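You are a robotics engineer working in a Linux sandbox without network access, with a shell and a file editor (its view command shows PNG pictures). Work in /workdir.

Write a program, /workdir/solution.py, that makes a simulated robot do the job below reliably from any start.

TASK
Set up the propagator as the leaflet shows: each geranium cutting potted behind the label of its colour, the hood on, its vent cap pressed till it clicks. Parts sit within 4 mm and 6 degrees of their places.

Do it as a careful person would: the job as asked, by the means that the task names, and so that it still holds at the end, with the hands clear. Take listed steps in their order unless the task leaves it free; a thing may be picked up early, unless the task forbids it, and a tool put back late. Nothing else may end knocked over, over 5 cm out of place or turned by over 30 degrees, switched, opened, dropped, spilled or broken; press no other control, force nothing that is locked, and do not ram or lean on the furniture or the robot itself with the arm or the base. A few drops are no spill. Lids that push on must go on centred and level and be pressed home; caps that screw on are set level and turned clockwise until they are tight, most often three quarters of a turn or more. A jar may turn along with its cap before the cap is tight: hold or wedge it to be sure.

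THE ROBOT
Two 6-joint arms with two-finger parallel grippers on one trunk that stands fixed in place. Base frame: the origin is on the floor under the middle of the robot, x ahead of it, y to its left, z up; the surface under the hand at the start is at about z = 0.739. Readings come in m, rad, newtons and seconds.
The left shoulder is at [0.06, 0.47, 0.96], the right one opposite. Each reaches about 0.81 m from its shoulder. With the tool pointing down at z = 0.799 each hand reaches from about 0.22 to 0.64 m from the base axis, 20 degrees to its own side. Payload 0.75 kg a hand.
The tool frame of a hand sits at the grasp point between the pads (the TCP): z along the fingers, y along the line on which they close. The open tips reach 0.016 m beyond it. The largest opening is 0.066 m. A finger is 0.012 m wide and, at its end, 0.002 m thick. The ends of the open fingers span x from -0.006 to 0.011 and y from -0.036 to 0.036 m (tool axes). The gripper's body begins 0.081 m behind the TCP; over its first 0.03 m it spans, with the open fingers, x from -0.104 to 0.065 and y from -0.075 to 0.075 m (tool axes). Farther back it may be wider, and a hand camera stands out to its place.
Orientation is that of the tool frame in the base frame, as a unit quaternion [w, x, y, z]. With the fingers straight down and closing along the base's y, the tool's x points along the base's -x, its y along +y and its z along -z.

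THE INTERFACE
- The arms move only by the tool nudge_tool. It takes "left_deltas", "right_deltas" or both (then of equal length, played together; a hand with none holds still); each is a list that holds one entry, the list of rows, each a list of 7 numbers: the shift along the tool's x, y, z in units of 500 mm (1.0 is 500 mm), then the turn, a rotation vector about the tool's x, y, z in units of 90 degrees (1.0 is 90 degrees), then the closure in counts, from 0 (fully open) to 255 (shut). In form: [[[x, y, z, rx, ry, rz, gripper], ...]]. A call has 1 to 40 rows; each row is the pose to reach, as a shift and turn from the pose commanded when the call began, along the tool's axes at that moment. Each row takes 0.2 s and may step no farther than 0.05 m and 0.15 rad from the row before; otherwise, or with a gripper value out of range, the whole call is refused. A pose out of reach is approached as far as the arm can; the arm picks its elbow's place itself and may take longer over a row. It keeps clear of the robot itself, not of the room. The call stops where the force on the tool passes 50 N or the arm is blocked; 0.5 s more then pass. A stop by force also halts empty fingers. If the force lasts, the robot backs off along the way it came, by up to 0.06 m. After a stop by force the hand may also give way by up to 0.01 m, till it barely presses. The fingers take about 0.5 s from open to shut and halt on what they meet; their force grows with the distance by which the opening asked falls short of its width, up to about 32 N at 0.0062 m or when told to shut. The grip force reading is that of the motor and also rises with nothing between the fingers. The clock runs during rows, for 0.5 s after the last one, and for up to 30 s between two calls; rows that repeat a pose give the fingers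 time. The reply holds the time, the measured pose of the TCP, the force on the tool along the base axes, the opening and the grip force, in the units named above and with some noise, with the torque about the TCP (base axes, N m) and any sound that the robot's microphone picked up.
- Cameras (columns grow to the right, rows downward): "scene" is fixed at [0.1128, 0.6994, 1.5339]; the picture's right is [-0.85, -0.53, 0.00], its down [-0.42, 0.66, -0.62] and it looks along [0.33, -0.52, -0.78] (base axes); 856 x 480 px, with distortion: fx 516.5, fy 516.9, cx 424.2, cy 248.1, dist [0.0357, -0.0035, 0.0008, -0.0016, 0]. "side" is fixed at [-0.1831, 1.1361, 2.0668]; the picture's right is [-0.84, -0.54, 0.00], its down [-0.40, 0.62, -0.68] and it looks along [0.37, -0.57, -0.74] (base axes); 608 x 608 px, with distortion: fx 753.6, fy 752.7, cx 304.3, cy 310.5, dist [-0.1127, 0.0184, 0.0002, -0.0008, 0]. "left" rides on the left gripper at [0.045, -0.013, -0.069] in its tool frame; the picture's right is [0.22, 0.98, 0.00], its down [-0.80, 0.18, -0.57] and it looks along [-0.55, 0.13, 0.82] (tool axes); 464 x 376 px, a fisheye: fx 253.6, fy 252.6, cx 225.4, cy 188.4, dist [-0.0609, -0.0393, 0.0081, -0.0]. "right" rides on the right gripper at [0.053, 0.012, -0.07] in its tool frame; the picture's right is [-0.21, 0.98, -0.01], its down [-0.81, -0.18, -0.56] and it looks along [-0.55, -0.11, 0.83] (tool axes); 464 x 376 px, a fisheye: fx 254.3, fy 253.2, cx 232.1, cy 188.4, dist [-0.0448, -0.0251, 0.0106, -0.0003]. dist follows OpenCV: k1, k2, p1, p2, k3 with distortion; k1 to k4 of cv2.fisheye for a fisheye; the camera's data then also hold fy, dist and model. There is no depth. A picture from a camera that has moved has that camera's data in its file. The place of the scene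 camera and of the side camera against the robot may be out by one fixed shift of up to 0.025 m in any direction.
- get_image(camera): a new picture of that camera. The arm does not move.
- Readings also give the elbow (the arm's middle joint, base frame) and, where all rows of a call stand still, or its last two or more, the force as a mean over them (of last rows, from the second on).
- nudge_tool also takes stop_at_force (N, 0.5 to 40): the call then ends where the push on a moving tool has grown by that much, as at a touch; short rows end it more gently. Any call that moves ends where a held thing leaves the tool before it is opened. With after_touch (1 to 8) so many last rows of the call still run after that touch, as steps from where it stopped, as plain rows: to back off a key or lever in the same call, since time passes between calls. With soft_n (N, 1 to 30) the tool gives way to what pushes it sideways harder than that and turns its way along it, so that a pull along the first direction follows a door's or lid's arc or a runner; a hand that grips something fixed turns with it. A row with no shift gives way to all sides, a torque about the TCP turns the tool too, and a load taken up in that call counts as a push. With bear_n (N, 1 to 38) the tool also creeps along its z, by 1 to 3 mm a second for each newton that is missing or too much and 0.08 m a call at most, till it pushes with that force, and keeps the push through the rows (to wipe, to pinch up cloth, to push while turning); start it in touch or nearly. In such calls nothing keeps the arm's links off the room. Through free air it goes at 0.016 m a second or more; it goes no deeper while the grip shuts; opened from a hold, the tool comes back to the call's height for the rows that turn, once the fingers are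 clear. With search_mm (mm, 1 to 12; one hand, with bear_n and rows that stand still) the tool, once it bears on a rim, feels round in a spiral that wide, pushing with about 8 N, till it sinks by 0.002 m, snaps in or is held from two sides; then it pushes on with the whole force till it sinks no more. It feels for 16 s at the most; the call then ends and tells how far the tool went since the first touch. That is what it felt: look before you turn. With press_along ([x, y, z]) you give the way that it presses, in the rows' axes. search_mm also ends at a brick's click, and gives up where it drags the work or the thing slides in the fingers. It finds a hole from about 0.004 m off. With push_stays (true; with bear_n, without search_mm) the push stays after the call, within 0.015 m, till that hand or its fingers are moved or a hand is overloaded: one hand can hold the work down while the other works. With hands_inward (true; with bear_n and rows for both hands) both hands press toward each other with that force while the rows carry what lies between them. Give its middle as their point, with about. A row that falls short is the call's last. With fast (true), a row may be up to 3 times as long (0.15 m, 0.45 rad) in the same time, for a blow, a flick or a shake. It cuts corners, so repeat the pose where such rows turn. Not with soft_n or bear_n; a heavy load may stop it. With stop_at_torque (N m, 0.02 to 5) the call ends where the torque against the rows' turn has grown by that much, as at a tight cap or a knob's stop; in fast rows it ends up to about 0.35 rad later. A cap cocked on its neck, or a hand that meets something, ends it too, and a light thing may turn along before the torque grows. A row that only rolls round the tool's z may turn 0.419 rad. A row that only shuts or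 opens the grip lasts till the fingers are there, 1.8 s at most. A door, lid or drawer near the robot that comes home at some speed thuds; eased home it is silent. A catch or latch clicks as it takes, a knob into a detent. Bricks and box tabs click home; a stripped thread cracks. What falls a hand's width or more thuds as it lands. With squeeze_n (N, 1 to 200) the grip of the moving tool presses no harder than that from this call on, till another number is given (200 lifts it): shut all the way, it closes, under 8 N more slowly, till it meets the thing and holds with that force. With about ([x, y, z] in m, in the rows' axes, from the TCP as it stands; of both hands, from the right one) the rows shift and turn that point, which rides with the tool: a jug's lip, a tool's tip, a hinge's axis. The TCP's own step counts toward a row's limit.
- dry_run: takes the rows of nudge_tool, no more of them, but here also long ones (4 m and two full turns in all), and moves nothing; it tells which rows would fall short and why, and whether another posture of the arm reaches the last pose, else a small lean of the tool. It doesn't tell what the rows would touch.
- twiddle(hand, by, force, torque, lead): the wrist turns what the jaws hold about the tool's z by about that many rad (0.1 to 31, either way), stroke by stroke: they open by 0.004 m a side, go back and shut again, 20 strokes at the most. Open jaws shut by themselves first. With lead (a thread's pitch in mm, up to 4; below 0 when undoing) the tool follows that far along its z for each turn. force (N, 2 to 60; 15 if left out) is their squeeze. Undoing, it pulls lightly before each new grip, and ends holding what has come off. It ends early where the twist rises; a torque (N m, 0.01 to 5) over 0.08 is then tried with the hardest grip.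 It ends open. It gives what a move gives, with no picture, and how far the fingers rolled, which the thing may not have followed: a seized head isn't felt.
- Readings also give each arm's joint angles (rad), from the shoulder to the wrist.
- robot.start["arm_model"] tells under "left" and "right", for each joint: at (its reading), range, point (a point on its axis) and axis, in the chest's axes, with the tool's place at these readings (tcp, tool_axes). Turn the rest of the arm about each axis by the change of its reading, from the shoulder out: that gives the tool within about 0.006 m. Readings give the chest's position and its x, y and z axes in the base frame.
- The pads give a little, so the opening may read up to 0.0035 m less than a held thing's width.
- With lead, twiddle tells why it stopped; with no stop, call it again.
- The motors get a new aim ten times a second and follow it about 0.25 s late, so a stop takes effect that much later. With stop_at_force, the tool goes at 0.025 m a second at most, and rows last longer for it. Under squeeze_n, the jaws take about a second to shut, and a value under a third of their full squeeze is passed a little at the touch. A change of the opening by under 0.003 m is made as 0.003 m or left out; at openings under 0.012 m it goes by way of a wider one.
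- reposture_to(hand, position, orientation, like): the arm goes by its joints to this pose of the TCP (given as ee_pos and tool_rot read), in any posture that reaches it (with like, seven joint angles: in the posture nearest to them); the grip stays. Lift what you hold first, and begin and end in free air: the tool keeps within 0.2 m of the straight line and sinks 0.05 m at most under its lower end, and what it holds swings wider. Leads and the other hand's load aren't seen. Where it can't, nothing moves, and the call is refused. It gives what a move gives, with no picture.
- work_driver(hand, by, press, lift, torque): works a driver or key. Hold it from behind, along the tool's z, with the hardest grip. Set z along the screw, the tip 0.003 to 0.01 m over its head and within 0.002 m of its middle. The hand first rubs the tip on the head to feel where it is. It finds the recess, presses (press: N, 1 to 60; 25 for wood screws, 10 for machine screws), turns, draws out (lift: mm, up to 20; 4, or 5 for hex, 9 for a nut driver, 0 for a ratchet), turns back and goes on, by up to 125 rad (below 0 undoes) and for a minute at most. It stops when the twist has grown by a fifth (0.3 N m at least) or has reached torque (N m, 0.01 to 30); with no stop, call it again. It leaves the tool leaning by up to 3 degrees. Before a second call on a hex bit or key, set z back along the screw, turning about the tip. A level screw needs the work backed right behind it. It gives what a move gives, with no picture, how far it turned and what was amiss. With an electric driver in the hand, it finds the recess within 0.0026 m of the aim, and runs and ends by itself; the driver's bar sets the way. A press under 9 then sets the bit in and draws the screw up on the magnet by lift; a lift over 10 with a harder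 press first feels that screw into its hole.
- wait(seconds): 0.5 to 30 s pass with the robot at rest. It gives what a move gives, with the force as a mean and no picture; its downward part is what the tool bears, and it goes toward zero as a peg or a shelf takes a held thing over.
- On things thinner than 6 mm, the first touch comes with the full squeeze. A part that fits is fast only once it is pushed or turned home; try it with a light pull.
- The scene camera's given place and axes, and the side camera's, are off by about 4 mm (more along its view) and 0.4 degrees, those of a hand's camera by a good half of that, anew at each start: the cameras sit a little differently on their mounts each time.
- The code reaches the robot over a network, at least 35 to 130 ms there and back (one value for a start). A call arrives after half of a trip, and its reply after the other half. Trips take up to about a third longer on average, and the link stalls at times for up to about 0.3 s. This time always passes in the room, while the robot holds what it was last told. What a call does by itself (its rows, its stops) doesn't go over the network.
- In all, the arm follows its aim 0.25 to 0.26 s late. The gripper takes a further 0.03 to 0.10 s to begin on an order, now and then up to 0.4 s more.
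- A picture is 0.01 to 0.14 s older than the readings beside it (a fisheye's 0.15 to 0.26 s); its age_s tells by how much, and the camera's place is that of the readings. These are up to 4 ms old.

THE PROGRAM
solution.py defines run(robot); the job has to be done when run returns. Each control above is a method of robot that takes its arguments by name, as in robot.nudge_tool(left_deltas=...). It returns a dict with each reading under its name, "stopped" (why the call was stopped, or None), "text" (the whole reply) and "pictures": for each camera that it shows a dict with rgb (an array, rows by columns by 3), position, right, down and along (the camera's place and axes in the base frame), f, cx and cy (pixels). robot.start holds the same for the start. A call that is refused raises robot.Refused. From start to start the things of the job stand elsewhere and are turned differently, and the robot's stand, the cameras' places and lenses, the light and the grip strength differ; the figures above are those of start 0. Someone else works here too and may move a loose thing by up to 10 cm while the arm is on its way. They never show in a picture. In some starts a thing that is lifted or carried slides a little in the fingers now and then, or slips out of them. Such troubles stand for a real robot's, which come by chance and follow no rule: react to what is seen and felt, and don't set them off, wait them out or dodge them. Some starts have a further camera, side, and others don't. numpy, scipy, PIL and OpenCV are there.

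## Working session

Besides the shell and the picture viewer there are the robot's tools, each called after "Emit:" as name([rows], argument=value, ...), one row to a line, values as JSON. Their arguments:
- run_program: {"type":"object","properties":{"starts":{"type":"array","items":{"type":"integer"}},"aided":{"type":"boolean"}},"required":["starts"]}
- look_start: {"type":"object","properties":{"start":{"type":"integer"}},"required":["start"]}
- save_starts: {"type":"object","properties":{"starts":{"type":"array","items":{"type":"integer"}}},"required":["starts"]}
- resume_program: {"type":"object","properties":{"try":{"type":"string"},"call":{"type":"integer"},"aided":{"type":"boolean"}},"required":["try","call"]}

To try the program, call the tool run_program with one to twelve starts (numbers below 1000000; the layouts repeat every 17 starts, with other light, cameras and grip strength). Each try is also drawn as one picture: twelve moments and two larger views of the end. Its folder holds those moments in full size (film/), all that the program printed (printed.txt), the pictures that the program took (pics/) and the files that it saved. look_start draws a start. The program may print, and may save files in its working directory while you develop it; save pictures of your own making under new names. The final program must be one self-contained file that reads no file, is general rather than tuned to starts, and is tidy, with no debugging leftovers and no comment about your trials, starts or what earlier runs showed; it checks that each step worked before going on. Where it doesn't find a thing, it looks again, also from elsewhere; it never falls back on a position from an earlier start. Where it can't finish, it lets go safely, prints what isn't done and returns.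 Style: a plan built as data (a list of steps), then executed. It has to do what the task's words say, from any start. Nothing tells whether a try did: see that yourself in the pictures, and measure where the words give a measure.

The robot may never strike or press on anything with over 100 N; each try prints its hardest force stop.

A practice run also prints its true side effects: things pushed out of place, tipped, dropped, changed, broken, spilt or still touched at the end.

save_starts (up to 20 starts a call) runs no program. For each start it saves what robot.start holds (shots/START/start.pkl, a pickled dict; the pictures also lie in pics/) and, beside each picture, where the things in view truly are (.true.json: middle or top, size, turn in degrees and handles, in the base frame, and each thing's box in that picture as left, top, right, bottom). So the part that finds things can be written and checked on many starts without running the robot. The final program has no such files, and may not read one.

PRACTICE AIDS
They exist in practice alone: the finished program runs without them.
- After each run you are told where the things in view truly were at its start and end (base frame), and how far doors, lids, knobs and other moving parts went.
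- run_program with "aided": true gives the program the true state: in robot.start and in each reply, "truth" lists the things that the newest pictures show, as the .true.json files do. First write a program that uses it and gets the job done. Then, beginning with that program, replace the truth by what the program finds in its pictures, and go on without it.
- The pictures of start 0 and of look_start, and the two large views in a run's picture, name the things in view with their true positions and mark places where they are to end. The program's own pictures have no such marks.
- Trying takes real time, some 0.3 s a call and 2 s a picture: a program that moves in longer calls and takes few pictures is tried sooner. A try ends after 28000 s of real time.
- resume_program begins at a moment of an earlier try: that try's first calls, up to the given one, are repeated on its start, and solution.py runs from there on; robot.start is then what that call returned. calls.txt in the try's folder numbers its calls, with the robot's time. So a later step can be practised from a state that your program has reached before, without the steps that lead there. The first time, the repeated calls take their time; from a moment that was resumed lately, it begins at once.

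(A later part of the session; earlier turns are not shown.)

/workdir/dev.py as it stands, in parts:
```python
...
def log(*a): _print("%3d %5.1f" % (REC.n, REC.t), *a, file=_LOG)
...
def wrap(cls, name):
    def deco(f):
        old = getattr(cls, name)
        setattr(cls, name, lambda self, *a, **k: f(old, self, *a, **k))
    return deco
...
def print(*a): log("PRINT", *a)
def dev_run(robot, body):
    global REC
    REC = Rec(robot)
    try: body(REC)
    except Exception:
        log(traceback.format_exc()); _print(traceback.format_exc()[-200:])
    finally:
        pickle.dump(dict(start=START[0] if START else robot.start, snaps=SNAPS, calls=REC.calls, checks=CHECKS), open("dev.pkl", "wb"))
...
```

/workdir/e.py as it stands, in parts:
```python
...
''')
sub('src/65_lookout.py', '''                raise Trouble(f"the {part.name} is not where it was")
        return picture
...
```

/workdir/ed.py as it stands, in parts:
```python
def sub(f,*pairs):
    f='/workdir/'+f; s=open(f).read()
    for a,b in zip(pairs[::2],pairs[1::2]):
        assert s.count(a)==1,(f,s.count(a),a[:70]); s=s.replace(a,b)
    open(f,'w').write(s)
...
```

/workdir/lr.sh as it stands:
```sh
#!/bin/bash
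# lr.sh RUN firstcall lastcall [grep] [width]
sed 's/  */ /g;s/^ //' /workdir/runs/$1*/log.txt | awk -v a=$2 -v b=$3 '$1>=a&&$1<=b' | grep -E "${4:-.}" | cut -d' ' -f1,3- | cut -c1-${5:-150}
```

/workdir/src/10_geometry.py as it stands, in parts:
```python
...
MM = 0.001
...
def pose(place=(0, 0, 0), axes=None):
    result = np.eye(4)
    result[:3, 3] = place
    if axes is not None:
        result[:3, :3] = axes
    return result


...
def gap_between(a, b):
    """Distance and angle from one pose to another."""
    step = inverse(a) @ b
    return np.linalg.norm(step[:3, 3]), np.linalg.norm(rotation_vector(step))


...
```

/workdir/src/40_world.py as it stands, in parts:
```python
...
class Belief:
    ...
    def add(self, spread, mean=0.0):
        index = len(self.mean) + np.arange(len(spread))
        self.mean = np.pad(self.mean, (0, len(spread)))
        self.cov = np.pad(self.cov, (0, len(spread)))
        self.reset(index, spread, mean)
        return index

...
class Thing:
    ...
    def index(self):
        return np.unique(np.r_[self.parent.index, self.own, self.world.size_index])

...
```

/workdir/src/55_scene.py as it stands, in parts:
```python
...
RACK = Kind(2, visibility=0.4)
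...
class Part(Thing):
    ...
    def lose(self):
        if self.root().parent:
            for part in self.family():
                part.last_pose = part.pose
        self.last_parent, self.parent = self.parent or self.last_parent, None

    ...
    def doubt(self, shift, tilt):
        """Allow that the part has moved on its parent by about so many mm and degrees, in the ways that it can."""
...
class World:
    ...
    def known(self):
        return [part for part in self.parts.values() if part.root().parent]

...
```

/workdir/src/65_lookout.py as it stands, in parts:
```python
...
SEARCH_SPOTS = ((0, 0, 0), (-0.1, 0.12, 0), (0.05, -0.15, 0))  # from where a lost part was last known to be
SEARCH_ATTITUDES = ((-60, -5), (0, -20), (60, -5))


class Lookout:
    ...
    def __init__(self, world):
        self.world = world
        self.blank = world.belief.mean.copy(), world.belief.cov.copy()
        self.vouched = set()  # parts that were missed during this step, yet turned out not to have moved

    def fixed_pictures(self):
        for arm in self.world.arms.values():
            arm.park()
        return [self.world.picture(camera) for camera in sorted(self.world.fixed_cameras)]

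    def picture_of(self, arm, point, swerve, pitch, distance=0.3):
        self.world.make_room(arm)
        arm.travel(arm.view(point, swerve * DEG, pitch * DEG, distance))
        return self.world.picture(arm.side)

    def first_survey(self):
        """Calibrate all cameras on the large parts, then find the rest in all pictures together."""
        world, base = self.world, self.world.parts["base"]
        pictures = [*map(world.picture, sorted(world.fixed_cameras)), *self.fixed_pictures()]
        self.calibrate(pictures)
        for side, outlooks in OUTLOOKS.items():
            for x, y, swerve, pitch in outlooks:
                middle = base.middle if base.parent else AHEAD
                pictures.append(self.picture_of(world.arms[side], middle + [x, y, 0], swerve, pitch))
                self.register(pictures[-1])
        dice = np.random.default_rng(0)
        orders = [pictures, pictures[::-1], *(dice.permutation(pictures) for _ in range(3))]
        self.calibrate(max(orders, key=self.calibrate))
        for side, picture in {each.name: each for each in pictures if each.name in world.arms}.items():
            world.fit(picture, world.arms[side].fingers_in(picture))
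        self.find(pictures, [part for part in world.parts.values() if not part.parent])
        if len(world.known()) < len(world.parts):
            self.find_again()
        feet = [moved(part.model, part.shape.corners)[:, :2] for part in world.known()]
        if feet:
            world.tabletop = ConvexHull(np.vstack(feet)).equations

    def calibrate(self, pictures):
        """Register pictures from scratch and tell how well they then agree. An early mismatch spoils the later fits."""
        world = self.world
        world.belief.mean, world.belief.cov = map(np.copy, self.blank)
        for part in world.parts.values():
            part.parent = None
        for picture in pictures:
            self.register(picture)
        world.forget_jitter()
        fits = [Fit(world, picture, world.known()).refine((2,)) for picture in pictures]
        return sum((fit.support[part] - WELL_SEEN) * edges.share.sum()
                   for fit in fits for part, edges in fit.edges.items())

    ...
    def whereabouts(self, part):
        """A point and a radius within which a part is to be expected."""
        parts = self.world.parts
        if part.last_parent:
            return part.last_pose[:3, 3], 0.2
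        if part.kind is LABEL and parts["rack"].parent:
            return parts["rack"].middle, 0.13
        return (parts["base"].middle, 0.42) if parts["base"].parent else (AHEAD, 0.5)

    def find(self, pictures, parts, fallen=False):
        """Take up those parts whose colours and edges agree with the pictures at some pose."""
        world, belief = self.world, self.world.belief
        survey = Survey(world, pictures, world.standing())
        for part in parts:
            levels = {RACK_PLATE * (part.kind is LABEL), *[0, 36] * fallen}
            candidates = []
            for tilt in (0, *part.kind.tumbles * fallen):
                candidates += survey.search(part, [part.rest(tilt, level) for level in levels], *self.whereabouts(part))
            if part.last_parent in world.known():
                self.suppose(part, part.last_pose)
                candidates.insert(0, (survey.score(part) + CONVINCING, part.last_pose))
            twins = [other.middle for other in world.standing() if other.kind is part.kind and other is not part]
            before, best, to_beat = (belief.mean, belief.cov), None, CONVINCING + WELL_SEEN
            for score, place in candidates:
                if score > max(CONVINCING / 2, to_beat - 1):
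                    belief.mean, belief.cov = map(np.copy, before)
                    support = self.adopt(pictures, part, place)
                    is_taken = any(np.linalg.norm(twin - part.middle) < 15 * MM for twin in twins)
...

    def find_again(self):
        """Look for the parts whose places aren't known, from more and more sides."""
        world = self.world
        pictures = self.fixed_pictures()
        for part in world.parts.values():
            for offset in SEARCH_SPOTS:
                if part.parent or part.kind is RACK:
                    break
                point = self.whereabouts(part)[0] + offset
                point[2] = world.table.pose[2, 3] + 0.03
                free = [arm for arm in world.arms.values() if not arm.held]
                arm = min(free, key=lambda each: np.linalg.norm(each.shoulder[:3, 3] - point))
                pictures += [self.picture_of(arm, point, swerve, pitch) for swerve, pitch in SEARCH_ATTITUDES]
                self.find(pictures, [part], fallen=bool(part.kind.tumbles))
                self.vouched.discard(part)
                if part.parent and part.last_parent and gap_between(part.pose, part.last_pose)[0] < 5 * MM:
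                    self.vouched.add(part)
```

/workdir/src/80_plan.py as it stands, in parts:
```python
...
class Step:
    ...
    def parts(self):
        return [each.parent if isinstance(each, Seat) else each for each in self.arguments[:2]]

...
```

```bash
cd /workdir; cat src/75_worker.py
```

```text
# ---------------------------------------------------------------- taking and seating parts

CORNERS = np.array([(1, 1, 1), (-1, -1, 1), (1, -1, 1), (-1, 1, 1)])
BERTH = 2 * MM  # by which a label is kept off the rack's rail: a jolt to the rack would topple the others
SLOT_MOUTH = 28  # mm above a label's seat
ADRIFT = 7 * MM  # so far from its slot, a label's foot can't be in it: it has swivelled and shoves the base
MEETING_POINT = (0.28, 0)  # where one hand shows a label to the other
PRESSES = (8, 14, 20, 26, 32, 38)


class Insertion:
    """One try at bringing a held part into its seat, with a corner leading."""

    def __init__(self, hold, facing, attempt):
        self.arm, self.seat, self.facing = hold.arm, hold.seat, facing
        self.part = part = hold.arm.held
        self.kind = kind = part.kind
        self.axes = turn(Z * heading(inverse(part.pose) @ self.arm.tool.pose) * (kind.turns == ROUND))
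        self.extent = np.r_[part.foot()[:, :2].max(0), 0]
        corners = sorted(CORNERS, key=self._strain)
        is_two_way = kind is LABEL and self._strain(corners[-1]) < -0.12  # then one try undoes the other's swivel
        self.leading = corners[-attempt % (4 if is_two_way else 2)]
        self.trim = np.zeros(3)  # a correction made by the whole arm
        self.sway = np.zeros(3)  # one made by the wrist alone: a shoulder that turned back would lift the part off

    def _goal(self, corner, height, along=0.0, across=0.0, cant_along=0.0, cant_across=0.0):
        world, tip = self.part.world, corner * self.extent
        cant = rotation(np.cross(Z, corner * (cant_along, cant_across, 0)) * DEG)
        place = corner * (along, across, height) * MM * world.size
        return self.seat.pose(world) @ self.facing @ self.axes @ pose(place + tip, cant) @ pose(-tip) @ self.axes.T

    def _strain(self, corner):
        return -self.arm.leeway(self.arm.tool_for(self._goal(corner, *self.kind.way_in[0])))

    def _tool_at(self, stage):
        goal = self._goal(self.leading, *stage)
        tool = pose(self.trim) @ self.arm.tool_for(goal)
        wrist = moved(tool, -Z * HAND)
        reach = goal[:3, 3] - wrist
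        return pose(wrist, rotation(arc(reach, reach + self.sway))) @ pose(-wrist) @ tool

    def _move(self, speed, *stages):
        self.arm.follow([self._tool_at(stage) for stage in stages], speed, touching=True)

    def _miss(self, stage):
        return moved((self.part.pose - self._goal(self.leading, *stage)) @ self.axes, self.leading * self.extent)

    def _steer(self, stage):
        if self.kind.probes:
            self.sway[:2] = np.clip(self.sway - 0.8 * self._miss(stage), -8 * MM, 8 * MM)[:2]

    def _inch(self, stages):
        """Go by small steps and correct each: the joints stick and slip, and would let the corner stray."""
        for stage in stages:
            self._move(CREEP, stage)
            self._steer(stage)

    def _over_mouth(self):
        return moved(inverse(self._goal(self.leading, SLOT_MOUTH)) @ self.part.pose, self.part.foot())[:, 2].min()

    def _correct_depth(self, excess):
        """Touch shows the part lower than thought: it is off along the line of sight, where the camera can't tell."""
        sight = unit(self.part.pose[:3, 3] - self.arm.camera().pose[:3, 3])
        shift = sight * max(-2 * MM, excess) / max(0.6, -sight[2])
        self.part.local = pose(shift @ self.arm.tool.pose[:3, :3]) @ self.part.local

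    def line_up(self, look):
        """Come down to the first stage, again and again until the part stops where it should."""
        hover = self.kind.way_in[0]
        for gain in (0.7, 0.5, 0.4):
            self._move(GENTLE, (hover[0] + 14, *hover[1:]), hover)
            self.trim -= gain * self._miss(hover)
            if self.kind in (LABEL, CAP):
                look()
            if np.abs(self._miss(hover) @ (self.part.pose @ self.axes)[:3, :2]).max() < self.kind.play * MM:
                break

    def land(self):
        """Set the corner down and edge it along its slot before it bears a load, which would swivel the part."""
        self._inch(self.kind.landing)
        if self._over_mouth() < -1.5 * MM:
            self._inch(self.kind.edging)

    def feel_for_slot(self):
        """Rub the leading corner over the surface until it sinks."""
        heights = []
        for stage in self.kind.probes:
            self._move(CREEP, self.kind.probes[0])
            heights.append(self._over_mouth())
            if heights[-1] < max(-5 * MM, np.median(heights) - 2.7 * MM):
                break
            self._steer(stage)
        if len(heights) > 2:
            self._correct_depth(np.median(heights))

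    def sweep(self):
        deepest = self.trim[2] - self.kind.play * MM
        for stage in self.kind.way_in[1:]:
            self._move(CREEP, stage)
            self._steer(stage)
            self.trim[2] = max(deepest, self.trim[2] - 0.7 * self._miss(stage)[2])

    def lower(self, look):
        """Go straight down to where the part is let go. False if it is held up."""
        kind, level = self.kind, self.kind.way_in[-1][0]
        release = kind.release
        if kind is CUTTING:  # the corner of a tilted finger must not open inside the pot's rim
            release += 5 * math.sin(lean(self.arm.tool.pose))
        for height in np.linspace(level, release, math.ceil((level - release) / 10) + 1)[1:]:
            if kind.probes and self._over_mouth() > -2 * MM:
                return False
            self._move(GENTLE, (height,))
            self._steer((height,))
            if self.seat.height_of(self.part) > (height * self.part.world.size + kind.slack) * MM:
                if kind.probes:
                    self._correct_depth(self._over_mouth())
                return False
            if kind.probes:
                look()
                if math.hypot(*self._miss((height,))[:2]) > ADRIFT:
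                    return False
        return True


class Worker:
    def __init__(self, world):
        self.world = world
        self.lookout = Lookout(world)
        self.hold = self.origin = self.source = None

    def take(self, part, hold):
        """Grip a part and lift it, unless it turns out to have moved."""
        world, arm = self.world, hold.arm
        aside = world.off_groove(part)
        berth = unit(aside) * BERTH * (np.linalg.norm(aside) > 6 * MM)

        def short_of_it(distance):
            tool = part.pose @ hold.tipping @ hold.tool
            sunk = world.table.pose[2, 3] - 2 * MM - lowest(hand_parts(tool, 0))
            return pose(berth + Z * max(0.0, sunk)) @ tool @ pose(-Z * distance * MM)

        def has_moved(doubt):
            before = part.middle
            self.lookout.check(world.picture(arm.side), part, doubt)
            return np.linalg.norm(part.middle - before) > (4 + 3 * doubt) * MM

        world.make_room(arm)
        arm.open_to(WIDEST)
        arm.travel(arm.facing(part.middle, short_of_it(0), 0.22))
        if has_moved(4):
            return
        arm.open_to(hold.grip.opening * MM)
        arm.travel(short_of_it(60))
        if has_moved(1):
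            return
        arm.follow([short_of_it(22)])
        if has_moved(1):
            return
        for _ in range(3):
            for distance in (9, 0):
                arm.follow([short_of_it(distance)], GENTLE)
            if gap_between(arm.tool.pose, short_of_it(0))[0] < 3 * MM:
                break
        arm.shut(part.kind.squeeze)
        if abs(arm.gap / MM - hold.grip.width * world.size) > 5 or arm.gap < 0.7 * MM:
            part.lose()
            arm.let_go(hold.grip.opening * MM)
            raise Trouble(f"the fingers missed the {part.name}")
        shortfall = (inverse(arm.tool.pose) @ part.pose @ hold.tipping @ hold.tool)[:3, 3] * [1, 0, 1]
        self.hold, arm.held = hold, part
        for each in world.arms.values():
            each.clicked = False
        self.source = part.parent, part.pose
        self.origin = Seat(world.table, inverse(world.table.pose) @ part.pose)
        part.put(arm.tool, pose(shortfall) @ inverse(hold.tool), np.zeros(6))
        slide = choose_slide(world, arm)
        if len(slide) > 1:
            self.origin.local = slide[-1] @ inverse(slide[0]) @ self.origin.local
            arm.follow(slide, GENTLE, touching=True)
        arm.follow([pose(3 * berth + Z * height) @ slide[-1] for height in (0.01, 0.04)], GENTLE)
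        self.watch(3)

    def watch(self, doubt, target=None):
        """Look at the held part, and at what is to take it."""
        part = self.hold.arm.held
        picture = self.world.picture(self.hold.arm.side)
        if target:
            self.lookout.check(picture, target.root(), doubt)
        if part.kind is LABEL:  # it is seen edge on, and a wide search would match it to any straight line
            part.doubt(0.1, 0.2)
            self.world.fit(picture, [part], WELL_SEEN)
        elif part.kind is not CUTTING:
            part.doubt(doubt / 2, doubt)
            self.world.track(picture, part)

    def show_label(self):
        """Hold the label up to the other hand's camera: its own sees it edge on, and can't tell how it leans."""
        world, holder = self.world, self.hold.arm
        viewer, = (arm for arm in world.arms.values() if arm is not holder)
        spot = np.r_[MEETING_POINT, world.ceiling() + 0.055]
        x, y, _ = spot - holder.shoulder[:3, 3]
        face_up = rotation(Z * math.atan2(y, x)) @ rotation(X * viewer.outward * 60 * DEG)
        holder.travel(pose(spot, face_up) @ hand_pose((0, 0, 0), 0, 45 * DEG))
        viewer.travel(viewer.view(holder.held.middle, viewer.outward * 40 * DEG, -5 * DEG, 0.22))
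        world.track_swivel(world.picture(viewer.side), holder)
        viewer.park()

    def insert(self, facing, attempt):
        """Lower the held part into its seat along its way in. True if it went home."""
        insertion = Insertion(self.hold, facing, attempt)
        insertion.line_up(lambda: self.watch(0.15, self.hold.seat.parent))
        insertion.land()
        insertion.feel_for_slot()
        insertion.sweep()
        return insertion.lower(lambda: self.watch(3, self.hold.seat.parent))

    def is_over(self, seat):
        distance, angle = gap_between(self.hold.arm.held.pose, seat.pose(self.world))
        return distance < 0.05 and angle < 0.3

    def deliver(self):
        world, hold = self.world, self.hold
        arm, part, seat = hold.arm, hold.arm.held, hold.seat
        obstacles = world.obstacles(part, seat.parent)

        def drawbacks(facing):
            tool = arm.tool_for(raised(seat.pose(world), part.kind.release * MM) @ facing)
            return awkwardness(arm, tool, hold.grip.parting * MM, obstacles), -arm.leeway(tool)

        def above(height):
            return arm.tool_for(raised(seat.pose(world), height * MM) @ facing)

        def outlook():
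            tool = above(part.kind.way_in[0][0] + 30)
            if gap_between(tool, arm.within_reach(tool))[0] > 0.02:
                hold.seat = self.origin
                raise Trouble(f"the {part.name} has to be taken anew to reach its place")
            return tool

        facing = np.eye(4) if seat is self.origin else min(part.turns(), key=drawbacks)
        world.make_room(arm)
        if seat.parent is world.table:
            if not self.is_over(seat):
                arm.travel(above(25))
            self.watch(1)
            for height in (8, -1):
                arm.follow([above(height)], GENTLE, touching=height < 0)
        else:
            for attempt in range(6):
                if part.kind is LABEL:
                    self.show_label()
                if part.kind is LABEL or not attempt:
                    arm.travel(outlook())
                self.watch(3 if attempt else 2, seat.parent)
                if self.insert(facing, attempt):
                    break
                if part.kind is HOOD and attempt == 2:  # it works loose in the fingers: rest it on the lip
                    break
                arm.follow([raised(arm.tool.pose, 0.02), outlook()])
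            else:
                seat.parent.root().lose()
                raise Trouble(f"the {part.name} doesn't go into its place")
        part.lay(seat.parent, seat.pose(world) @ facing)
        self.hold = arm.held = None
        arm.let_go(hold.grip.parting * MM)
        part.doubt(3, 3)
        self.lookout.confirm(arm, [part])

    def is_seated(self, part, seat):
        if part.parent is not seat.parent or not part.root().parent:
            return False
        off = inverse(seat.pose(self.world)) @ part.pose
        blur = 3 if part.kind is LABEL else 1  # pictures place it poorly, but only its slot lets it sink so far
        return seat.height_of(part) < 4 * MM and max(math.hypot(*off[:2, 3]) / MM / 4, lean(off) / DEG / 6) < blur

    def survey(self):
        self.lookout.first_survey()
        return True

    def seat(self, part, seat):
        if not self.hold and not self.is_seated(part, seat):
            hold = choose_route(self.world, part, seat)
            if not hold.arm:
                part.lose()
                raise Trouble(f"no hand can get at the {part.name}")
            self.take(part, hold)
        if self.hold:
            self.deliver()
        return self.is_seated(part, seat)

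    def stage(self, part, seat, foreseen):
        """Bring a part to a handier place if other parts, once seated, would stand in the way."""
        if not self.hold:
            if abs(heading(inverse(seat.pose(self.world)) @ part.pose)) > 90 * DEG:  # turning it round can wait
                seat = Seat(seat.parent, seat.local @ turn(Z * math.pi))
            hold = choose_route(self.world, part, seat, DETOUR / 5, foreseen)
            if not hold.arm or hold.seat is seat:
                return True
            self.take(part, hold)
        if not self.hold:
            return False
        self.deliver()
        return True

    def inspect(self, part):
        """Look once more at a part and its riders. What isn't seen there is lost, for the next steps to mend."""
        arm = min(self.world.arms.values(), key=lambda each: np.linalg.norm(each.shoulder[:3, 3] - part.middle))
        self.world.make_room(arm)
        arm.travel(arm.view(part.middle, distance=0.25))
        for each in part.family():
            each.doubt(2, 1)
        with contextlib.suppress(Trouble):
            self.lookout.confirm(arm, part.family())
        return True

    def press(self, part):
        """Press on the middle of a part with the shut fingertips, harder and harder until it clicks."""
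        world = self.world

        def over(height, yaw, pitch):
            return hand_pose(moved(part.model, Z * part.shape.corners[:, 2].max()) + Z * height * MM, yaw, pitch)

        obstacles = world.obstacles(part)
        arm, *attitude = min(itertools.product(world.arms.values(), np.arange(0, 360, 15) * DEG, PITCHES),
                             key=lambda way: awkwardness(way[0], over(0, *way[1:]), 0, obstacles))
        world.make_room(arm)
        arm.open_to(WIDEST)
        arm.travel(over(40, *attitude))
        part.doubt(1, 2)
        self.lookout.check(world.picture(arm.side), part.root(), 1)
        arm.shut(32)
        for height in (15, 3):
            arm.follow([over(height, *attitude)], GENTLE)
        arm.press_down(PRESSES)
        arm.travel(over(60, *attitude))
        arm.open_to(WIDEST)
        part.doubt(3, 3)
        self.lookout.confirm(arm, [part])
        return any(each.clicked for each in world.arms.values())

    def put_back(self):
        self.hold.seat = self.origin
        self.deliver()

    def withdraw(self):
        if self.hold:
            self.put_back()
        for arm in self.world.arms.values():
            arm.park()
        return True

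    def write_off(self):
        """The held part has slipped out. If that was over a place that takes it, it is likeliest to lie there."""
        part, seat = self.hold.arm.held, self.hold.seat
        for parent, place in (self.source, (seat.parent, seat.pose(self.world))):
            if parent in self.world.known() and np.linalg.norm((place - part.pose)[:2, 3]) < 0.02:
                part.lay(parent, place)
                break
        part.lose()
        self.hold.arm.held = self.hold = None

    def recover(self):
        """Free the hands of what they no longer hold or couldn't lift, and look for what has gone astray."""
        if self.hold and self.hold.arm.settled_gap() / MM < max(0.7, self.hold.grip.width - 15):
            self.write_off()
        if self.hold and self.is_over(self.origin):
            self.put_back()
        for arm in self.world.arms.values():
            if not arm.held:
                arm.open_to(WIDEST)
        self.lookout.find_again()
```

```bash
cd /workdir
cat > t80.py <<'E'
import glob,re,numpy as np,collections
rows=[]
for f in sorted(glob.glob('runs/0[3-8]*/log.txt')):
    first=None
    for l in open(f):
        m=re.match(r'\s*(\d+)\s+\S+ FIND (.*?) (NONE|([\d.]+)\+([\d.]+) err\[(.*?)\].*?tilt (\S+))',l)
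        if m:
            n=int(m[1]); first=first or n
            if m[3]=='NONE': rows.append((n==first,m[2],None,None,None,f[5:18],n,'')); continue
            e=np.linalg.norm(np.array(m[6].split(),float))
            rows.append((n==first,m[2],float(m[4]),float(m[5]),e,f[5:18],n,m[7]))
for first in (True,False):
    d=collections.defaultdict(list)
    for r in rows:
        if r[0]==first and r[2] is not None and r[4]<12 and r[2]<5: d[r[1] if 'white' in r[1] and 'pot' not in r[1] else r[1].split()[-1]].append(r[2]+r[3])
    for k,v in d.items(): print(first,k,len(v),np.percentile(v,[0,5,25,50]).round(2))
print('wrong:')
for r in rows:
    if r[2] is not None and r[4]>=12: print(r[5],r[6],r[1],r[2],r[3],round(r[4]),r[7])
print('none',collections.Counter((r[5],r[1]) for r in rows if r[2] is None))
print('lastpose',[(r[1],r[3]) for r in rows if r[2]==9 and r[4]<12])
E
python t80.py | cut -c1-900 | head -90
```

```text
True hood 88 [0.94 1.05 1.15 1.18]
True cap 88 [0.99 1.33 1.58 1.68]
True cutting 261 [1.23 1.45 1.61 1.7 ]
True white cutting 88 [1.2  1.37 1.54 1.69]
True label 264 [1.24 1.4  1.6  1.71]
True white label 85 [1.23 1.41 1.61 1.69]
False pot 23 [0.95 1.26 1.66 1.75]
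False base 14 [0.95 0.95 1.35 1.42]
False cutting 12 [0.97 1.16 1.66 1.68]
False white label 6 [1.39 1.48 1.8  1.95]
False hood 5 [0.89 0.93 1.11 1.18]
False white cutting 14 [1.29 1.34 1.49 1.69]
False cap 8 [1.64 1.69 1.77 1.81]
False grid 2 [1.64 1.64 1.65 1.66]
False label 3 [1.71 1.71 1.72 1.74]
wrong:
032_start108/ 34 hood 0.41 0.6 14 0/0
032_start108/ 34 cap 0.76 0.74 20 0/0
032_start108/ 34 red cutting 0.75 0.74 21 0/0
032_start108/ 34 pink cutting 0.65 0.94 19 0/0
032_start108/ 34 purple cutting 0.61 0.83 19 0/0
032_start108/ 34 white cutting 0.75 0.81 18 0/0
032_start108/ 34 red label 0.76 0.96 13 0/0
032_start108/ 34 pink label 0.69 0.95 13 0/0
032_start108/ 34 purple label 0.78 1.0 13 0/0
032_start108/ 34 white label 0.64 0.93 13 0/0
032_start108/ 61 base 0.48 0.96 22 0/0
045_start143/ 384 white label 0.99 0.96 32 89/95
045_start143/ 393 white label 0.97 0.93 19 93/95
046_start136/ 349 pink cutting 0.25 0.51 28 0/0
048_start210/ 555 red label 9.0 0.44 12 13/90
048_start210/ 572 red label 9.0 0.41 20 28/90
048_start210/ 581 red label 9.0 0.39 20 29/90
048_start210/ 590 red label 9.0 0.71 23 29/90
048_start210/ 599 red label 9.0 0.4 23 29/90
048_start210/ 608 red label 9.0 0.82 25 32/90
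059_start228/ 34 white label 0.87 0.41 13 0/0
059_start235/ 822 red cutting 0.32 0.54 278 83/0
059_start235/ 845 pink cutting 0.3 0.47 192 83/73
059_start235/ 894 red label 0.29 0.54 29 91/90
059_start235/ 1277 white cutting 0.32 0.43 286 84/0
060_start240/ 33 red cutting 0.7 0.94 12 0/0
064_start286/ 34 red cutting 0.73 0.93 13 0/0
065_start228/ 34 white label 0.46 0.48 222 0/0
080_start210/ 200 white cutting 0.41 0.4 595 83/0
080_start210/ 313 white cutting 0.47 0.48 581 83/0
080_start210/ 324 white cutting 0.44 0.46 571 83/0
080_start210/ 339 white cutting 0.44 0.5 569 83/0
080_start210/ 354 white cutting 0.46 0.48 570 83/0
080_start210/ 369 white cutting 0.47 0.46 570 83/0
080_start210/ 384 white cutting 0.45 0.45 569 83/0
080_start210/ 402 white cutting 0.44 0.47 570 83/0
none Counter({('059_start235/', 'grid'): 24, ('059_start235/', 'white pot'): 24, ('048_start216/', 'hood'): 18, ('059_start235/', 'white cutting'): 18, ('046_start136/', 'pink cutting'): 7, ('059_start235/', 'purple cutting'): 3, ('059_start235/', 'pink cutting'): 2, ('059_start235/', 'white label'): 1})
lastpose [('white label', 0.98), ('red label', 0.4), ('hood', 0.65), ('cap', 0.94), ('cap', 1.0)]
```

```bash
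cd /workdir; cp -r src src_080; cat > e81.py <<'E'
from ed import sub
f='src/65_lookout.py'
sub(f,'''SEARCH_ATTITUDES = ((-60, -5), (0, -20), (60, -5))
''','''SEARCH_ATTITUDES = ((-60, -5), (0, -20), (60, -5))
SURE = 0.65  # colour score plus surplus of edges, under which a find may be a chance likeness
''')
sub(f,'''turned out not to have moved
''','''turned out not to have moved
        self.hunches = {}  # parts that were found on weak evidence, with the region in which they were expected
''')
sub(f,'''        if len(world.known()) < len(world.parts):
''','''        for part in self.hunches.keys() - {world.parts["rack"]}:
            part.lose()
        if len(world.known()) < len(world.parts):
''')
sub(f,'''        parts = self.world.parts
        if part.last_parent:
''','''        parts = self.world.parts
        if part in self.hunches:
            return self.hunches[part]
        if part.last_parent:
''')
sub(f,'''            part.parent = None
            if best is not None:
''','''            part.parent = None
            if best is not None and best is not part.last_pose:
                self.hunches[part] = self.whereabouts(part)
                if to_beat > SURE + part.kind.visibility:
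                    del self.hunches[part]
            if best is not None:
''')
s=open(f).read()
i=s.index('    def find_again(self):')
s=s[:i]+'''    def find_again(self):
        """Look for the parts whose places aren't known, from more and more sides until there is no doubt."""
        world = self.world
        pictures = self.fixed_pictures()
        free = [arm for arm in world.arms.values() if not arm.held]
        for part in [part for part in world.parts.values() if not part.parent and part.kind is not RACK]:
            missed_at = part.last_pose
            for offset in SEARCH_SPOTS:
                part.lose()
                point = self.whereabouts(part)[0] + offset
                point[2] = world.table.pose[2, 3] + 0.03
                arm = min(free, key=lambda each: np.linalg.norm(each.shoulder[:3, 3] - point))
                pictures += [self.picture_of(arm, point, swerve, pitch) for swerve, pitch in SEARCH_ATTITUDES]
                self.find(pictures, [part], fallen=bool(part.kind.tumbles))
                if part.parent and part not in self.hunches:
                    break
            self.vouched.discard(part)
            if part.parent and missed_at is not None and gap_between(part.pose, missed_at)[0] < 5 * MM:
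                self.vouched.add(part)


'''
open(f,'w').write(s)
sub('src/75_worker.py','''        self.hold, arm.held = hold, part
''','''        self.hold, arm.held = hold, part
        self.lookout.hunches.pop(part, None)
''')
E
cat ed.py; python e81.py; grep -n "self.length\|length" src/45_fitting.py; diff -r src src_080 | head -80
```

```text
def sub(f,*pairs):
    f='/workdir/'+f; s=open(f).read()
    for a,b in zip(pairs[::2],pairs[1::2]):
        assert s.count(a)==1,(f,s.count(a),a[:70]); s=s.replace(a,b)
    open(f,'w').write(s)
def between(f,a,b,new):
    f='/workdir/'+f; s=open(f).read(); i=s.index(a); j=s.index(b,i+1) if b else len(s); open(f,'w').write(s[:i]+new+s[j:])
63:        self.length = np.linalg.norm(along, axis=1)[keep]
diff -r src/65_lookout.py src_080/65_lookout.py
13d12
< SURE = 0.65  # colour score plus surplus of edges, under which a find may be a chance likeness
23d21
<         self.hunches = {}  # parts that were found on weak evidence, with the region in which they were expected
51,52d48
<         for part in self.hunches.keys() - {world.parts["rack"]}:
<             part.lose()
94,95d89
<         if part in self.hunches:
<             return self.hunches[part]
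126,129d119
<             if best is not None and best is not part.last_pose:
<                 self.hunches[part] = self.whereabouts(part)
<                 if to_beat > SURE + part.kind.visibility:
<                     del self.hunches[part]
202c192
<         """Look for the parts whose places aren't known, from more and more sides until there is no doubt."""
---
>         """Look for the parts whose places aren't known, from more and more sides."""
205,207c195
<         free = [arm for arm in world.arms.values() if not arm.held]
<         for part in [part for part in world.parts.values() if not part.parent and part.kind is not RACK]:
<             missed_at = part.last_pose
---
>         for part in world.parts.values():
209c197,198
<                 part.lose()
---
>                 if part.parent or part.kind is RACK:
>                     break
211a201
>                 free = [arm for arm in world.arms.values() if not arm.held]
215,219c205,207
<                 if part.parent and part not in self.hunches:
<                     break
<             self.vouched.discard(part)
<             if part.parent and missed_at is not None and gap_between(part.pose, missed_at)[0] < 5 * MM:
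<                 self.vouched.add(part)
---
>                 self.vouched.discard(part)
>                 if part.parent and part.last_parent and gap_between(part.pose, part.last_pose)[0] < 5 * MM:
>                     self.vouched.add(part)
diff -r src/75_worker.py src_080/75_worker.py
171d170
<         self.lookout.hunches.pop(part, None)
```

```bash
cd /workdir; python - <<'E'
from ed import sub
sub('src/65_lookout.py','''            if part.last_parent in world.known():
''','''            if part.last_parent and (part.last_parent in world.known() or part in self.hunches):
''')
sub('src/45_fitting.py','''        self.length = np.linalg.norm(along, axis=1)[keep]
''','')
E
sed -n 40,75p src/45_fitting.py; cat src/*.py > solution.py; python lint.py; cat mk.sh
cat > ex19.py <<'E'
HIDDEN = {}
@wrap(Lookout, "find")
def _(old, k, pictures, parts, *a, **kw):
    old(k, pictures, parts, *a, **kw)
    for p in parts:
        if p in k.hunches: log("PRINT HUNCH", p.name)
        limit = {"white cutting": 4, "white label": 4, "hood": 1}.get(p.name, 0)
        if HIDDEN.get(p.name, 0) < limit:
            HIDDEN[p.name] = HIDDEN.get(p.name, 0) + 1; p.parent = None; log("PRINT", "HIDE", p.name)
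def run(robot): dev_run(robot, _run)
E
cat src/*.py dev.py ex19.py > solution.py
```

```text
        pixels = picture.project(moved(seen_from, rows[:, :3]))
        shown = shown & picture.shows(pixels)
        rows, inside, outside, pixels = rows[shown], inside[shown], outside[shown], pixels[shown]
        points = rows[:, :3]
        along = picture.project(moved(seen_from, points + 0.2 * rows[:, 3:6])) - pixels
        outward = picture.project(moved(seen_from, points + 0.2 * rows[:, 6:])) - pixels
        normals = unit(along)[:, ::-1] * [1, -1]
        normals *= np.sign((normals * outward).sum(1))[:, None]
        distance = np.linalg.norm(moved(model, points) - eye, axis=1)

        beside = picture.rays(pixels + 1.5 * normals) @ camera[:3, :3].T
        behind, tint = first_hits([(shape, model), *others], eye, beside)
        is_mark = ~np.isnan(outside[:, 0])
        step = inside - np.where(is_mark[:, None], outside, tint)
        hue = step - step.mean(1, keepdims=True)
        blend_of = unit(hue + (step - hue) * np.where(np.linalg.norm(hue, axis=1, keepdims=True) > 0.2, 0.012, 1))
        strength = (blend_of * step).sum(1)
        cover = first_hits(others, eye, unit(moved(model, points) - eye), 2.0, shape.faint)[0]
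        keep = (strength > 0.15) & (cover > distance - 4 * MM) & (is_mark | (behind > distance - 3 * MM))

        self.picture = picture
        self.points, self.pixels, self.normals = points[keep], pixels[keep], normals[keep]
        self.blend, self.strength, self.distance = blend_of[keep], strength[keep], distance[keep]
        self.contrast = (blend_of * 2 * np.tanh(step / 2)).sum(1)[keep]
        self.roughness = shape.roughness * MM * picture.focal[0] / self.distance
        crowd = np.linalg.norm(self.pixels[:, None] - self.pixels, axis=2) < 3
        self.share = 1 / np.maximum(1, (crowd & (self.normals @ self.normals.T > 0.5)).sum(1))

    def agreement(self, pixels, blur, some=slice(None)):
        """How well the picture shows these edges at each set of pixels: 1 at best."""
        reach = self.normals[some] * max(1.2, 1.2 * blur)
        image = self.picture.smooth(blur)
        step = ((lookup(image, pixels - reach) - lookup(image, pixels + reach)) * self.blend[some]).sum(-1)
        return np.tanh(2.5 * np.maximum(step / self.strength[some], -0.05)) @ self.share[some] / self.share[some].sum()

    def locate(self, pixels, reach):
once: ['__str__', '__post_init__', 'run']
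attr never read: set()
long: [] 2271
[]
cat src/*.py dev.py ex8.py > solution.py
```

Emit:
run_program(starts=[210,228,275,270], aided=true)

```text
start 210: the program ran to its end; ended at 1289 s after 690 calls; force stops 0; side effects: none; picture: runs/081_start210/film.png
truly, at the start (base frame, m): propagator base middle [0.47, 0.285, 0.759], turned -75.0 degrees; pot grid middle [0.337, 0.275, 0.74], turned 102.0 degrees; clay pot middle [0.337, 0.467, 0.762], turned -82.0 degrees; red geranium cutting middle [0.473, 0.032, 0.786], turned -52.0 degrees; red plant label middle [0.551, 0.568, 0.772], turned 81.0 degrees; clay pot middle [0.302, 0.648, 0.762], turned -80.0 degrees; white geranium cutting middle [0.367, 0.056, 0.786], turned -60.0 degrees; white plant label middle [0.495, 0.483, 0.772], turned -113.0 degrees; clay pot middle [0.423, 0.485, 0.762], turned -82.0 degrees; pink geranium cutting middle [0.378, -0.063, 0.786], turned -99.0 degrees; pink plant label middle [0.535, 0.524, 0.772], turned -98.0 degrees; clay pot middle [0.409, 0.609, 0.762], turned -103.0 degrees; purple geranium cutting middle [0.43, -0.025, 0.786], turned 119.0 degrees; purple plant label middle [0.55, 0.623, 0.772], turned -106.0 degrees; clear hood middle [0.651, 0.223, 0.793], turned -75.0 degrees; vent cap middle [0.566, 0.036, 0.745], turned -113.0 degrees
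truly, at the end (base frame, m): propagator base middle [0.467, 0.285, 0.759], turned -75.0 degrees; pot grid middle [0.468, 0.285, 0.768], turned -75.0 degrees; clay pot middle [0.487, 0.256, 0.77], turned -97.0 degrees; red geranium cutting middle [0.454, 0.389, 0.798], turned 160.0 degrees; red plant label middle [0.408, 0.373, 0.775], turned -75.0 degrees; clay pot middle [0.471, 0.32, 0.77], turned -52.0 degrees; white geranium cutting middle [0.468, 0.321, 0.798], turned -60.0 degrees; white plant label middle [0.423, 0.309, 0.775], turned 105.0 degrees; clay pot middle [0.453, 0.385, 0.77], turned -54.0 degrees; pink geranium cutting middle [0.486, 0.258, 0.798], turned 6.0 degrees; pink plant label middle [0.441, 0.244, 0.775], turned 105.0 degrees; clay pot middle [0.505, 0.191, 0.77], turned -150.0 degrees; purple geranium cutting middle [0.506, 0.188, 0.798], turned -152.0 degrees; purple plant label middle [0.459, 0.178, 0.775], turned 105.0 degrees; clear hood middle [0.466, 0.286, 0.832], turned -75.0 degrees; vent cap middle [0.488, 0.2, 0.876], turned -159.0 degrees

start 228: the program ran to its end; ended at 1267 s after 655 calls; force stops 0; side effects: none; picture: runs/081_start228/film.png
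truly, at the start (base frame, m): propagator base middle [0.525, 0.184, 0.766], turned -98.0 degrees; pot grid middle [0.37, 0.246, 0.748], turned -95.0 degrees; clay pot middle [0.394, 0.457, 0.769], turned -109.0 degrees; red geranium cutting middle [0.437, -0.033, 0.792], turned -91.0 degrees; red plant label middle [0.623, 0.457, 0.778], turned 99.0 degrees; clay pot middle [0.413, 0.548, 0.769], turned -86.0 degrees; white geranium cutting middle [0.317, -0.089, 0.792], turned -104.0 degrees; white plant label middle [0.652, 0.425, 0.778], turned 103.0 degrees; clay pot middle [0.475, 0.412, 0.769], turned -104.0 degrees; pink geranium cutting middle [0.335, 0.0, 0.792], turned 158.0 degrees; pink plant label middle [0.645, 0.566, 0.778], turned 103.0 degrees; clay pot middle [0.5, 0.526, 0.769], turned -83.0 degrees; purple geranium cutting middle [0.486, -0.103, 0.792], turned -68.0 degrees; purple plant label middle [0.623, 0.508, 0.778], turned 97.0 degrees; clear hood middle [0.676, 0.164, 0.799], turned -104.0 degrees; vent cap middle [0.519, -0.005, 0.752], turned -93.0 degrees
truly, at the end (base frame, m): propagator base middle [0.528, 0.185, 0.766], turned -100.0 degrees; pot grid middle [0.529, 0.186, 0.774], turned -100.0 degrees; clay pot middle [0.545, 0.215, 0.776], turned -119.0 degrees; red geranium cutting middle [0.554, 0.28, 0.804], turned -100.0 degrees; red plant label middle [0.511, 0.288, 0.781], turned -100.0 degrees; clay pot middle [0.534, 0.152, 0.776], turned 24.0 degrees; white geranium cutting middle [0.546, 0.218, 0.804], turned -131.0 degrees; white plant label middle [0.5, 0.224, 0.781], turned 80.0 degrees; clay pot middle [0.523, 0.088, 0.776], turned -95.0 degrees; pink geranium cutting middle [0.533, 0.15, 0.804], turned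 150.0 degrees; pink plant label middle [0.488, 0.16, 0.781], turned 80.0 degrees; clay pot middle [0.557, 0.279, 0.776], turned -150.0 degrees; purple geranium cutting middle [0.524, 0.09, 0.804], turned -7.0 degrees; purple plant label middle [0.476, 0.096, 0.781], turned 80.0 degrees; clear hood middle [0.527, 0.187, 0.837], turned -100.0 degrees; vent cap middle [0.512, 0.102, 0.88], turned -86.0 degrees

start 275: the program ran to its end; ended at 1321 s after 684 calls; force stops 0; side effects: none; picture: runs/081_start275/film.png
truly, at the start (base frame, m): propagator base middle [0.501, 0.128, 0.769], turned -86.0 degrees; pot grid middle [0.356, 0.111, 0.75], turned -91.0 degrees; clay pot middle [0.33, 0.309, 0.772], turned -77.0 degrees; red geranium cutting middle [0.485, -0.154, 0.795], turned -123.0 degrees; red plant label middle [0.605, 0.401, 0.782], turned -133.0 degrees; clay pot middle [0.325, 0.464, 0.772], turned -55.0 degrees; white geranium cutting middle [0.424, -0.177, 0.795], turned -61.0 degrees; white plant label middle [0.535, 0.327, 0.782], turned 51.0 degrees; clay pot middle [0.459, 0.365, 0.772], turned -165.0 degrees; pink geranium cutting middle [0.434, -0.094, 0.795], turned -73.0 degrees; pink plant label middle [0.556, 0.372, 0.782], turned -123.0 degrees; clay pot middle [0.43, 0.452, 0.772], turned -85.0 degrees; purple geranium cutting middle [0.344, -0.085, 0.795], turned -105.0 degrees; purple plant label middle [0.627, 0.437, 0.782], turned 62.0 degrees; clear hood middle [0.652, 0.111, 0.802], turned -86.0 degrees; vent cap middle [0.632, -0.142, 0.755], turned -84.0 degrees
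truly, at the end (base frame, m): propagator base middle [0.501, 0.132, 0.769], turned -88.0 degrees; pot grid middle [0.502, 0.131, 0.778], turned -88.0 degrees; clay pot middle [0.512, 0.165, 0.779], turned -133.0 degrees; red geranium cutting middle [0.51, 0.234, 0.807], turned 174.0 degrees; red plant label middle [0.463, 0.229, 0.784], turned 92.0 degrees; clay pot middle [0.509, 0.231, 0.779], turned -111.0 degrees; white geranium cutting middle [0.512, 0.164, 0.807], turned 141.0 degrees; white plant label middle [0.464, 0.162, 0.784], turned -88.0 degrees; clay pot middle [0.517, 0.032, 0.779], turned 36.0 degrees; pink geranium cutting middle [0.516, 0.098, 0.807], turned -140.0 degrees; pink plant label middle [0.467, 0.097, 0.784], turned 92.0 degrees; clay pot middle [0.515, 0.098, 0.779], turned -85.0 degrees; purple geranium cutting middle [0.52, 0.032, 0.807], turned -72.0 degrees; purple plant label middle [0.469, 0.031, 0.784], turned -88.0 degrees; clear hood middle [0.5, 0.133, 0.841], turned -88.0 degrees; vent cap middle [0.503, 0.045, 0.885], turned -82.0 degrees

start 270: the program ran to its end; ended at 1199 s after 647 calls; force stops 0; side effects: none; picture: runs/081_start270/film.png
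truly, at the start (base frame, m): propagator base middle [0.488, 0.087, 0.768], turned 95.0 degrees; pot grid middle [0.334, 0.103, 0.749], turned -89.0 degrees; clay pot middle [0.316, 0.305, 0.771], turned -75.0 degrees; red geranium cutting middle [0.384, -0.209, 0.794], turned -177.0 degrees; red plant label middle [0.549, 0.495, 0.781], turned -72.0 degrees; clay pot middle [0.354, 0.438, 0.771], turned -89.0 degrees; white geranium cutting middle [0.543, -0.199, 0.794], turned -89.0 degrees; white plant label middle [0.576, 0.412, 0.781], turned 106.0 degrees; clay pot middle [0.443, 0.357, 0.771], turned -86.0 degrees; pink geranium cutting middle [0.372, -0.084, 0.794], turned 138.0 degrees; pink plant label middle [0.604, 0.363, 0.781], turned -73.0 degrees; clay pot middle [0.483, 0.458, 0.771], turned -89.0 degrees; purple geranium cutting middle [0.485, -0.109, 0.794], turned -101.0 degrees; purple plant label middle [0.596, 0.437, 0.781], turned 112.0 degrees; clear hood middle [0.652, 0.129, 0.801], turned -85.0 degrees; vent cap middle [0.651, -0.135, 0.754], turned -95.0 degrees
truly, at the end (base frame, m): propagator base middle [0.489, 0.089, 0.768], turned 95.0 degrees; pot grid middle [0.489, 0.088, 0.776], turned -85.0 degrees; clay pot middle [0.504, 0.057, 0.778], turned -127.0 degrees; red geranium cutting middle [0.492, 0.189, 0.806], turned -136.0 degrees; red plant label middle [0.446, 0.184, 0.783], turned -85.0 degrees; clay pot middle [0.498, 0.122, 0.778], turned -177.0 degrees; white geranium cutting middle [0.495, 0.122, 0.806], turned -40.0 degrees; white plant label middle [0.452, 0.117, 0.783], turned 95.0 degrees; clay pot middle [0.509, -0.009, 0.778], turned 174.0 degrees; pink geranium cutting middle [0.504, 0.056, 0.806],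 turned 139.0 degrees; pink plant label middle [0.456, 0.053, 0.783], turned -85.0 degrees; clay pot middle [0.493, 0.187, 0.778], turned -130.0 degrees; purple geranium cutting middle [0.51, -0.012, 0.806], turned -136.0 degrees; purple plant label middle [0.461, -0.013, 0.783], turned 95.0 degrees; clear hood middle [0.487, 0.087, 0.84], turned -85.0 degrees; vent cap middle [0.495, 0.001, 0.883], turned -77.0 degrees
```

```bash
cd /workdir; for s in 210 228 275 270; do echo == $s; ./lr.sh 081_start$s 37 999 'PRINT|FIND|INSERT.*False' 130 | grep -v HIDE; done
```

```text
== 210
45 FIND hood 0.39+0.72 err[ 1.9 -2.8 -0.3] yaw0 tilt 0/0 of 0.39+0.72 0.29+0.75 0.25+0.75 0.24+0.47 0.24+0.62 0.19+0.14 0.18+0.15 
51 FIND white cutting 0.63+0.96 err[ 0.8 -1. -0. ] yaw0 tilt 0/0 of 0.63+0.96
57 FIND white cutting 0.80+0.99 err[ 0.2 -1.3 0.1] yaw0 tilt 0/0 of 0.80+0.99
64 FIND white cutting 0.63+0.95 err[ 0.5 -1.5 0.3] yaw0 tilt 0/0 of 0.63+0.95
70 FIND white label 0.86+0.93 err[ 0.7 -1. -0.3] yaw-1 tilt 0/0 of 0.86+0.93
76 FIND white label 0.85+0.94 err[ 0.4 -1.2 -0.7] yaw-0 tilt 0/0 of 0.85+0.94
83 FIND white label 0.87+0.94 err[ 0. -1.4 -0.5] yaw0 tilt 0/0 of 0.87+0.94
204 PRINT stage hood: the white cutting hasn't been found
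213 FIND white cutting 0.33+0.46 err[ 0.6 -2.6 0. ] yaw0 tilt 0/0 of 0.33+0.46 0.27+0.19 0.25+0.15 0.22+0.04 0.19+0.30 0.19+0.25 0
213 PRINT HUNCH white cutting
219 FIND white cutting 9.00+0.94 err[ 0.7 -4.6 0.1] yaw0 tilt 0/0 of 9.00+0.94
219 PRINT HUNCH white cutting
226 FIND white cutting 9.00+0.97 err[ 0.6 -2.1 0.1] yaw0 tilt 0/0 of 9.00+0.97
226 PRINT HUNCH white cutting
232 FIND white label 0.92+0.91 err[ 0.6 -1.4 -0.1] yaw-0 tilt 0/0 of 0.92+0.91
364 INSERT red label False [ 2.9 2. 25.8]
399 INSERT red label False [-0.8 2.1 27.9]
690 PRINT The propagator is set up.
== 228
43 FIND hood 0.46+0.68 err[ 3.5 -2.4 0.9] yaw0 tilt 0/0 of 0.46+0.68 0.44+0.69 0.39+0.41 0.33+0.39 0.32+0.09 0.31+0.09 0.30+0.54 0
49 FIND white cutting 0.44+0.41 err[-22.5 -4.5 -27.2] yaw0 tilt 83/0 of 0.37+0.29 0.37+0.29 0.33+0.43 0.30+0.26 0.29+0.11 0.27+0.1
49 PRINT HUNCH white cutting
55 FIND white cutting 0.38+1.00 err[ 2.1 -5. 1.4] yaw0 tilt 0/0 of 0.43+0.48 0.38+1.00 0.51+0.07 0.50+0.07 0.48+0.11 0.48+0.10 0.4
62 FIND white cutting 0.42+1.00 err[ 1.6 -6. 1.4] yaw0 tilt 0/0 of 0.42+1.00 0.52+0.12 0.50+0.27 0.49+0.13 0.47+0.00 0.45+0.24
68 FIND white label 0.86+0.70 err[ 2.1 -3.3 2.5] yaw0 tilt 0/0 of 0.86+0.70 0.58+0.42
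74 FIND white label 0.87+0.78 err[ 2.5 -2.9 2. ] yaw0 tilt 0/0 of 0.87+0.78
81 FIND white label 0.87+0.83 err[ 2.1 -2.8 2.1] yaw0 tilt 0/0 of 0.87+0.83
92 PRINT seat grid: the left arm was stopped: stopped in row 11 (left hand): the held thing left the tool; the commanded pose is n
105 FIND grid 0.75+0.99 err[ 1.5 -3.4 0.7] yaw1 tilt 0/0 of 0.75+0.99
111 FIND white cutting NONE of 0.29+0.13 0.28+0.35 0.27+0.19 0.27+0.82 0.25+0.10 0.23+0.24 0.22+0.15 0.21+0.11 0.55+0.08
117 FIND white cutting 0.37+0.50 err[ 2.4 -6.7 1.2] yaw0 tilt 0/0 of 0.37+0.50 0.36+0.17 0.24+0.06 0.22+0.82 0.22+0.24 0.21+0.36 0
117 PRINT HUNCH white cutting
124 FIND white cutting 9.00+0.50 err[ 2.6 -6.7 1.2] yaw0 tilt 0/0 of 9.00+0.50 0.56+0.14 0.55+0.15 0.52+0.17 0.49+0.10 0.45+0.07 0
124 PRINT HUNCH white cutting
130 FIND white label 0.89+0.71 err[ 2.1 -2.8 1.6] yaw0 tilt 0/0 of 0.89+0.71
592 INSERT hood False [-0.1 5.1 5.3]
655 PRINT The propagator is set up.
== 275
42 FIND hood 0.44+0.83 err[ 0.7 -4.6 1.9] yaw0 tilt 0/0 of 0.44+0.83 0.40+0.78 0.35+0.61
48 FIND white cutting 0.88+1.00 err[ 1.8 -6.9 2.3] yaw0 tilt 0/0 of 0.88+1.00
54 FIND white cutting 0.85+1.00 err[ 2. -7. 2.3] yaw0 tilt 0/0 of 0.85+1.00
62 FIND white cutting 0.81+0.86 err[ 2.2 -7.6 2.3] yaw0 tilt 0/0 of 0.81+0.86
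69 FIND white label 0.87+0.93 err[-0.4 -4. 1.9] yaw-1 tilt 0/0 of 0.87+0.93
75 FIND white label 0.86+0.96 err[-0.4 -4. 1.8] yaw-1 tilt 0/0 of 0.86+0.96
82 FIND white label 0.87+0.95 err[-0.2 -3.7 1.4] yaw0 tilt 0/0 of 0.87+0.95
206 PRINT stage hood: the white cutting hasn't been found
215 FIND white cutting 0.69+1.00 err[ 1.9 -6.8 3.1] yaw0 tilt 0/0 of 0.69+1.00
221 FIND white label 0.89+0.90 err[ 0.3 -4.4 1.9] yaw1 tilt 0/0 of 0.89+0.90
278 PRINT seat white cutting: the white cutting is not where it was
288 FIND white cutting 0.83+1.00 err[ 0.9 -7.2 3.1] yaw0 tilt 0/0 of 0.83+1.00
684 PRINT The propagator is set up.
== 270
42 FIND hood 0.35+0.73 err[ 0.9 -5.4 -1.3] yaw0 tilt 0/0 of 0.35+0.73 0.35+0.72 0.30+0.55 0.29+0.51 0.19+0.16 0.19+0.19 0.19+0.18 
48 FIND white cutting 0.82+1.00 err[ 1.7 -8.6 -0.9] yaw0 tilt 0/0 of 0.82+1.00
54 FIND white cutting 0.80+1.00 err[ 2.1 -8.7 -0.9] yaw0 tilt 0/0 of 0.80+1.00
62 FIND white cutting 0.76+0.88 err[ 2.3 -8.2 -0.8] yaw0 tilt 0/0 of 0.76+0.88
69 FIND white label 0.72+0.86 err[ 2.6 -4.9 -0.8] yaw2 tilt 0/0 of 0.72+0.86
75 FIND white label 0.72+0.93 err[ 2.8 -4.8 -1.2] yaw2 tilt 0/0 of 0.72+0.93
82 FIND white label 0.74+0.97 err[ 2.6 -5.1 -1.4] yaw1 tilt 0/0 of 0.74+0.97
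204 PRINT stage hood: the white cutting hasn't been found
213 FIND white cutting 0.70+1.00 err[ 2.9 -8.5 0.6] yaw0 tilt 0/0 of 0.70+1.00
219 FIND white label 0.88+0.92 err[ 2.3 -5.8 -0.2] yaw1 tilt 0/0 of 0.88+0.92
647 PRINT The propagator is set up.
```

```bash
cd /workdir; cat src/*.py > solution.py; python lint.py; python -c "import solution"; cp -r src src_082; cp solution.py solution_082.py; grep -n "open(\|pickle\|truth" solution.py; ls runs/066_start270
```

```text
once: ['__post_init__', 'run', '__str__']
attr never read: set()
long: [] 2271
[]
calls.txt
film.png
printed.txt
solution.py
```

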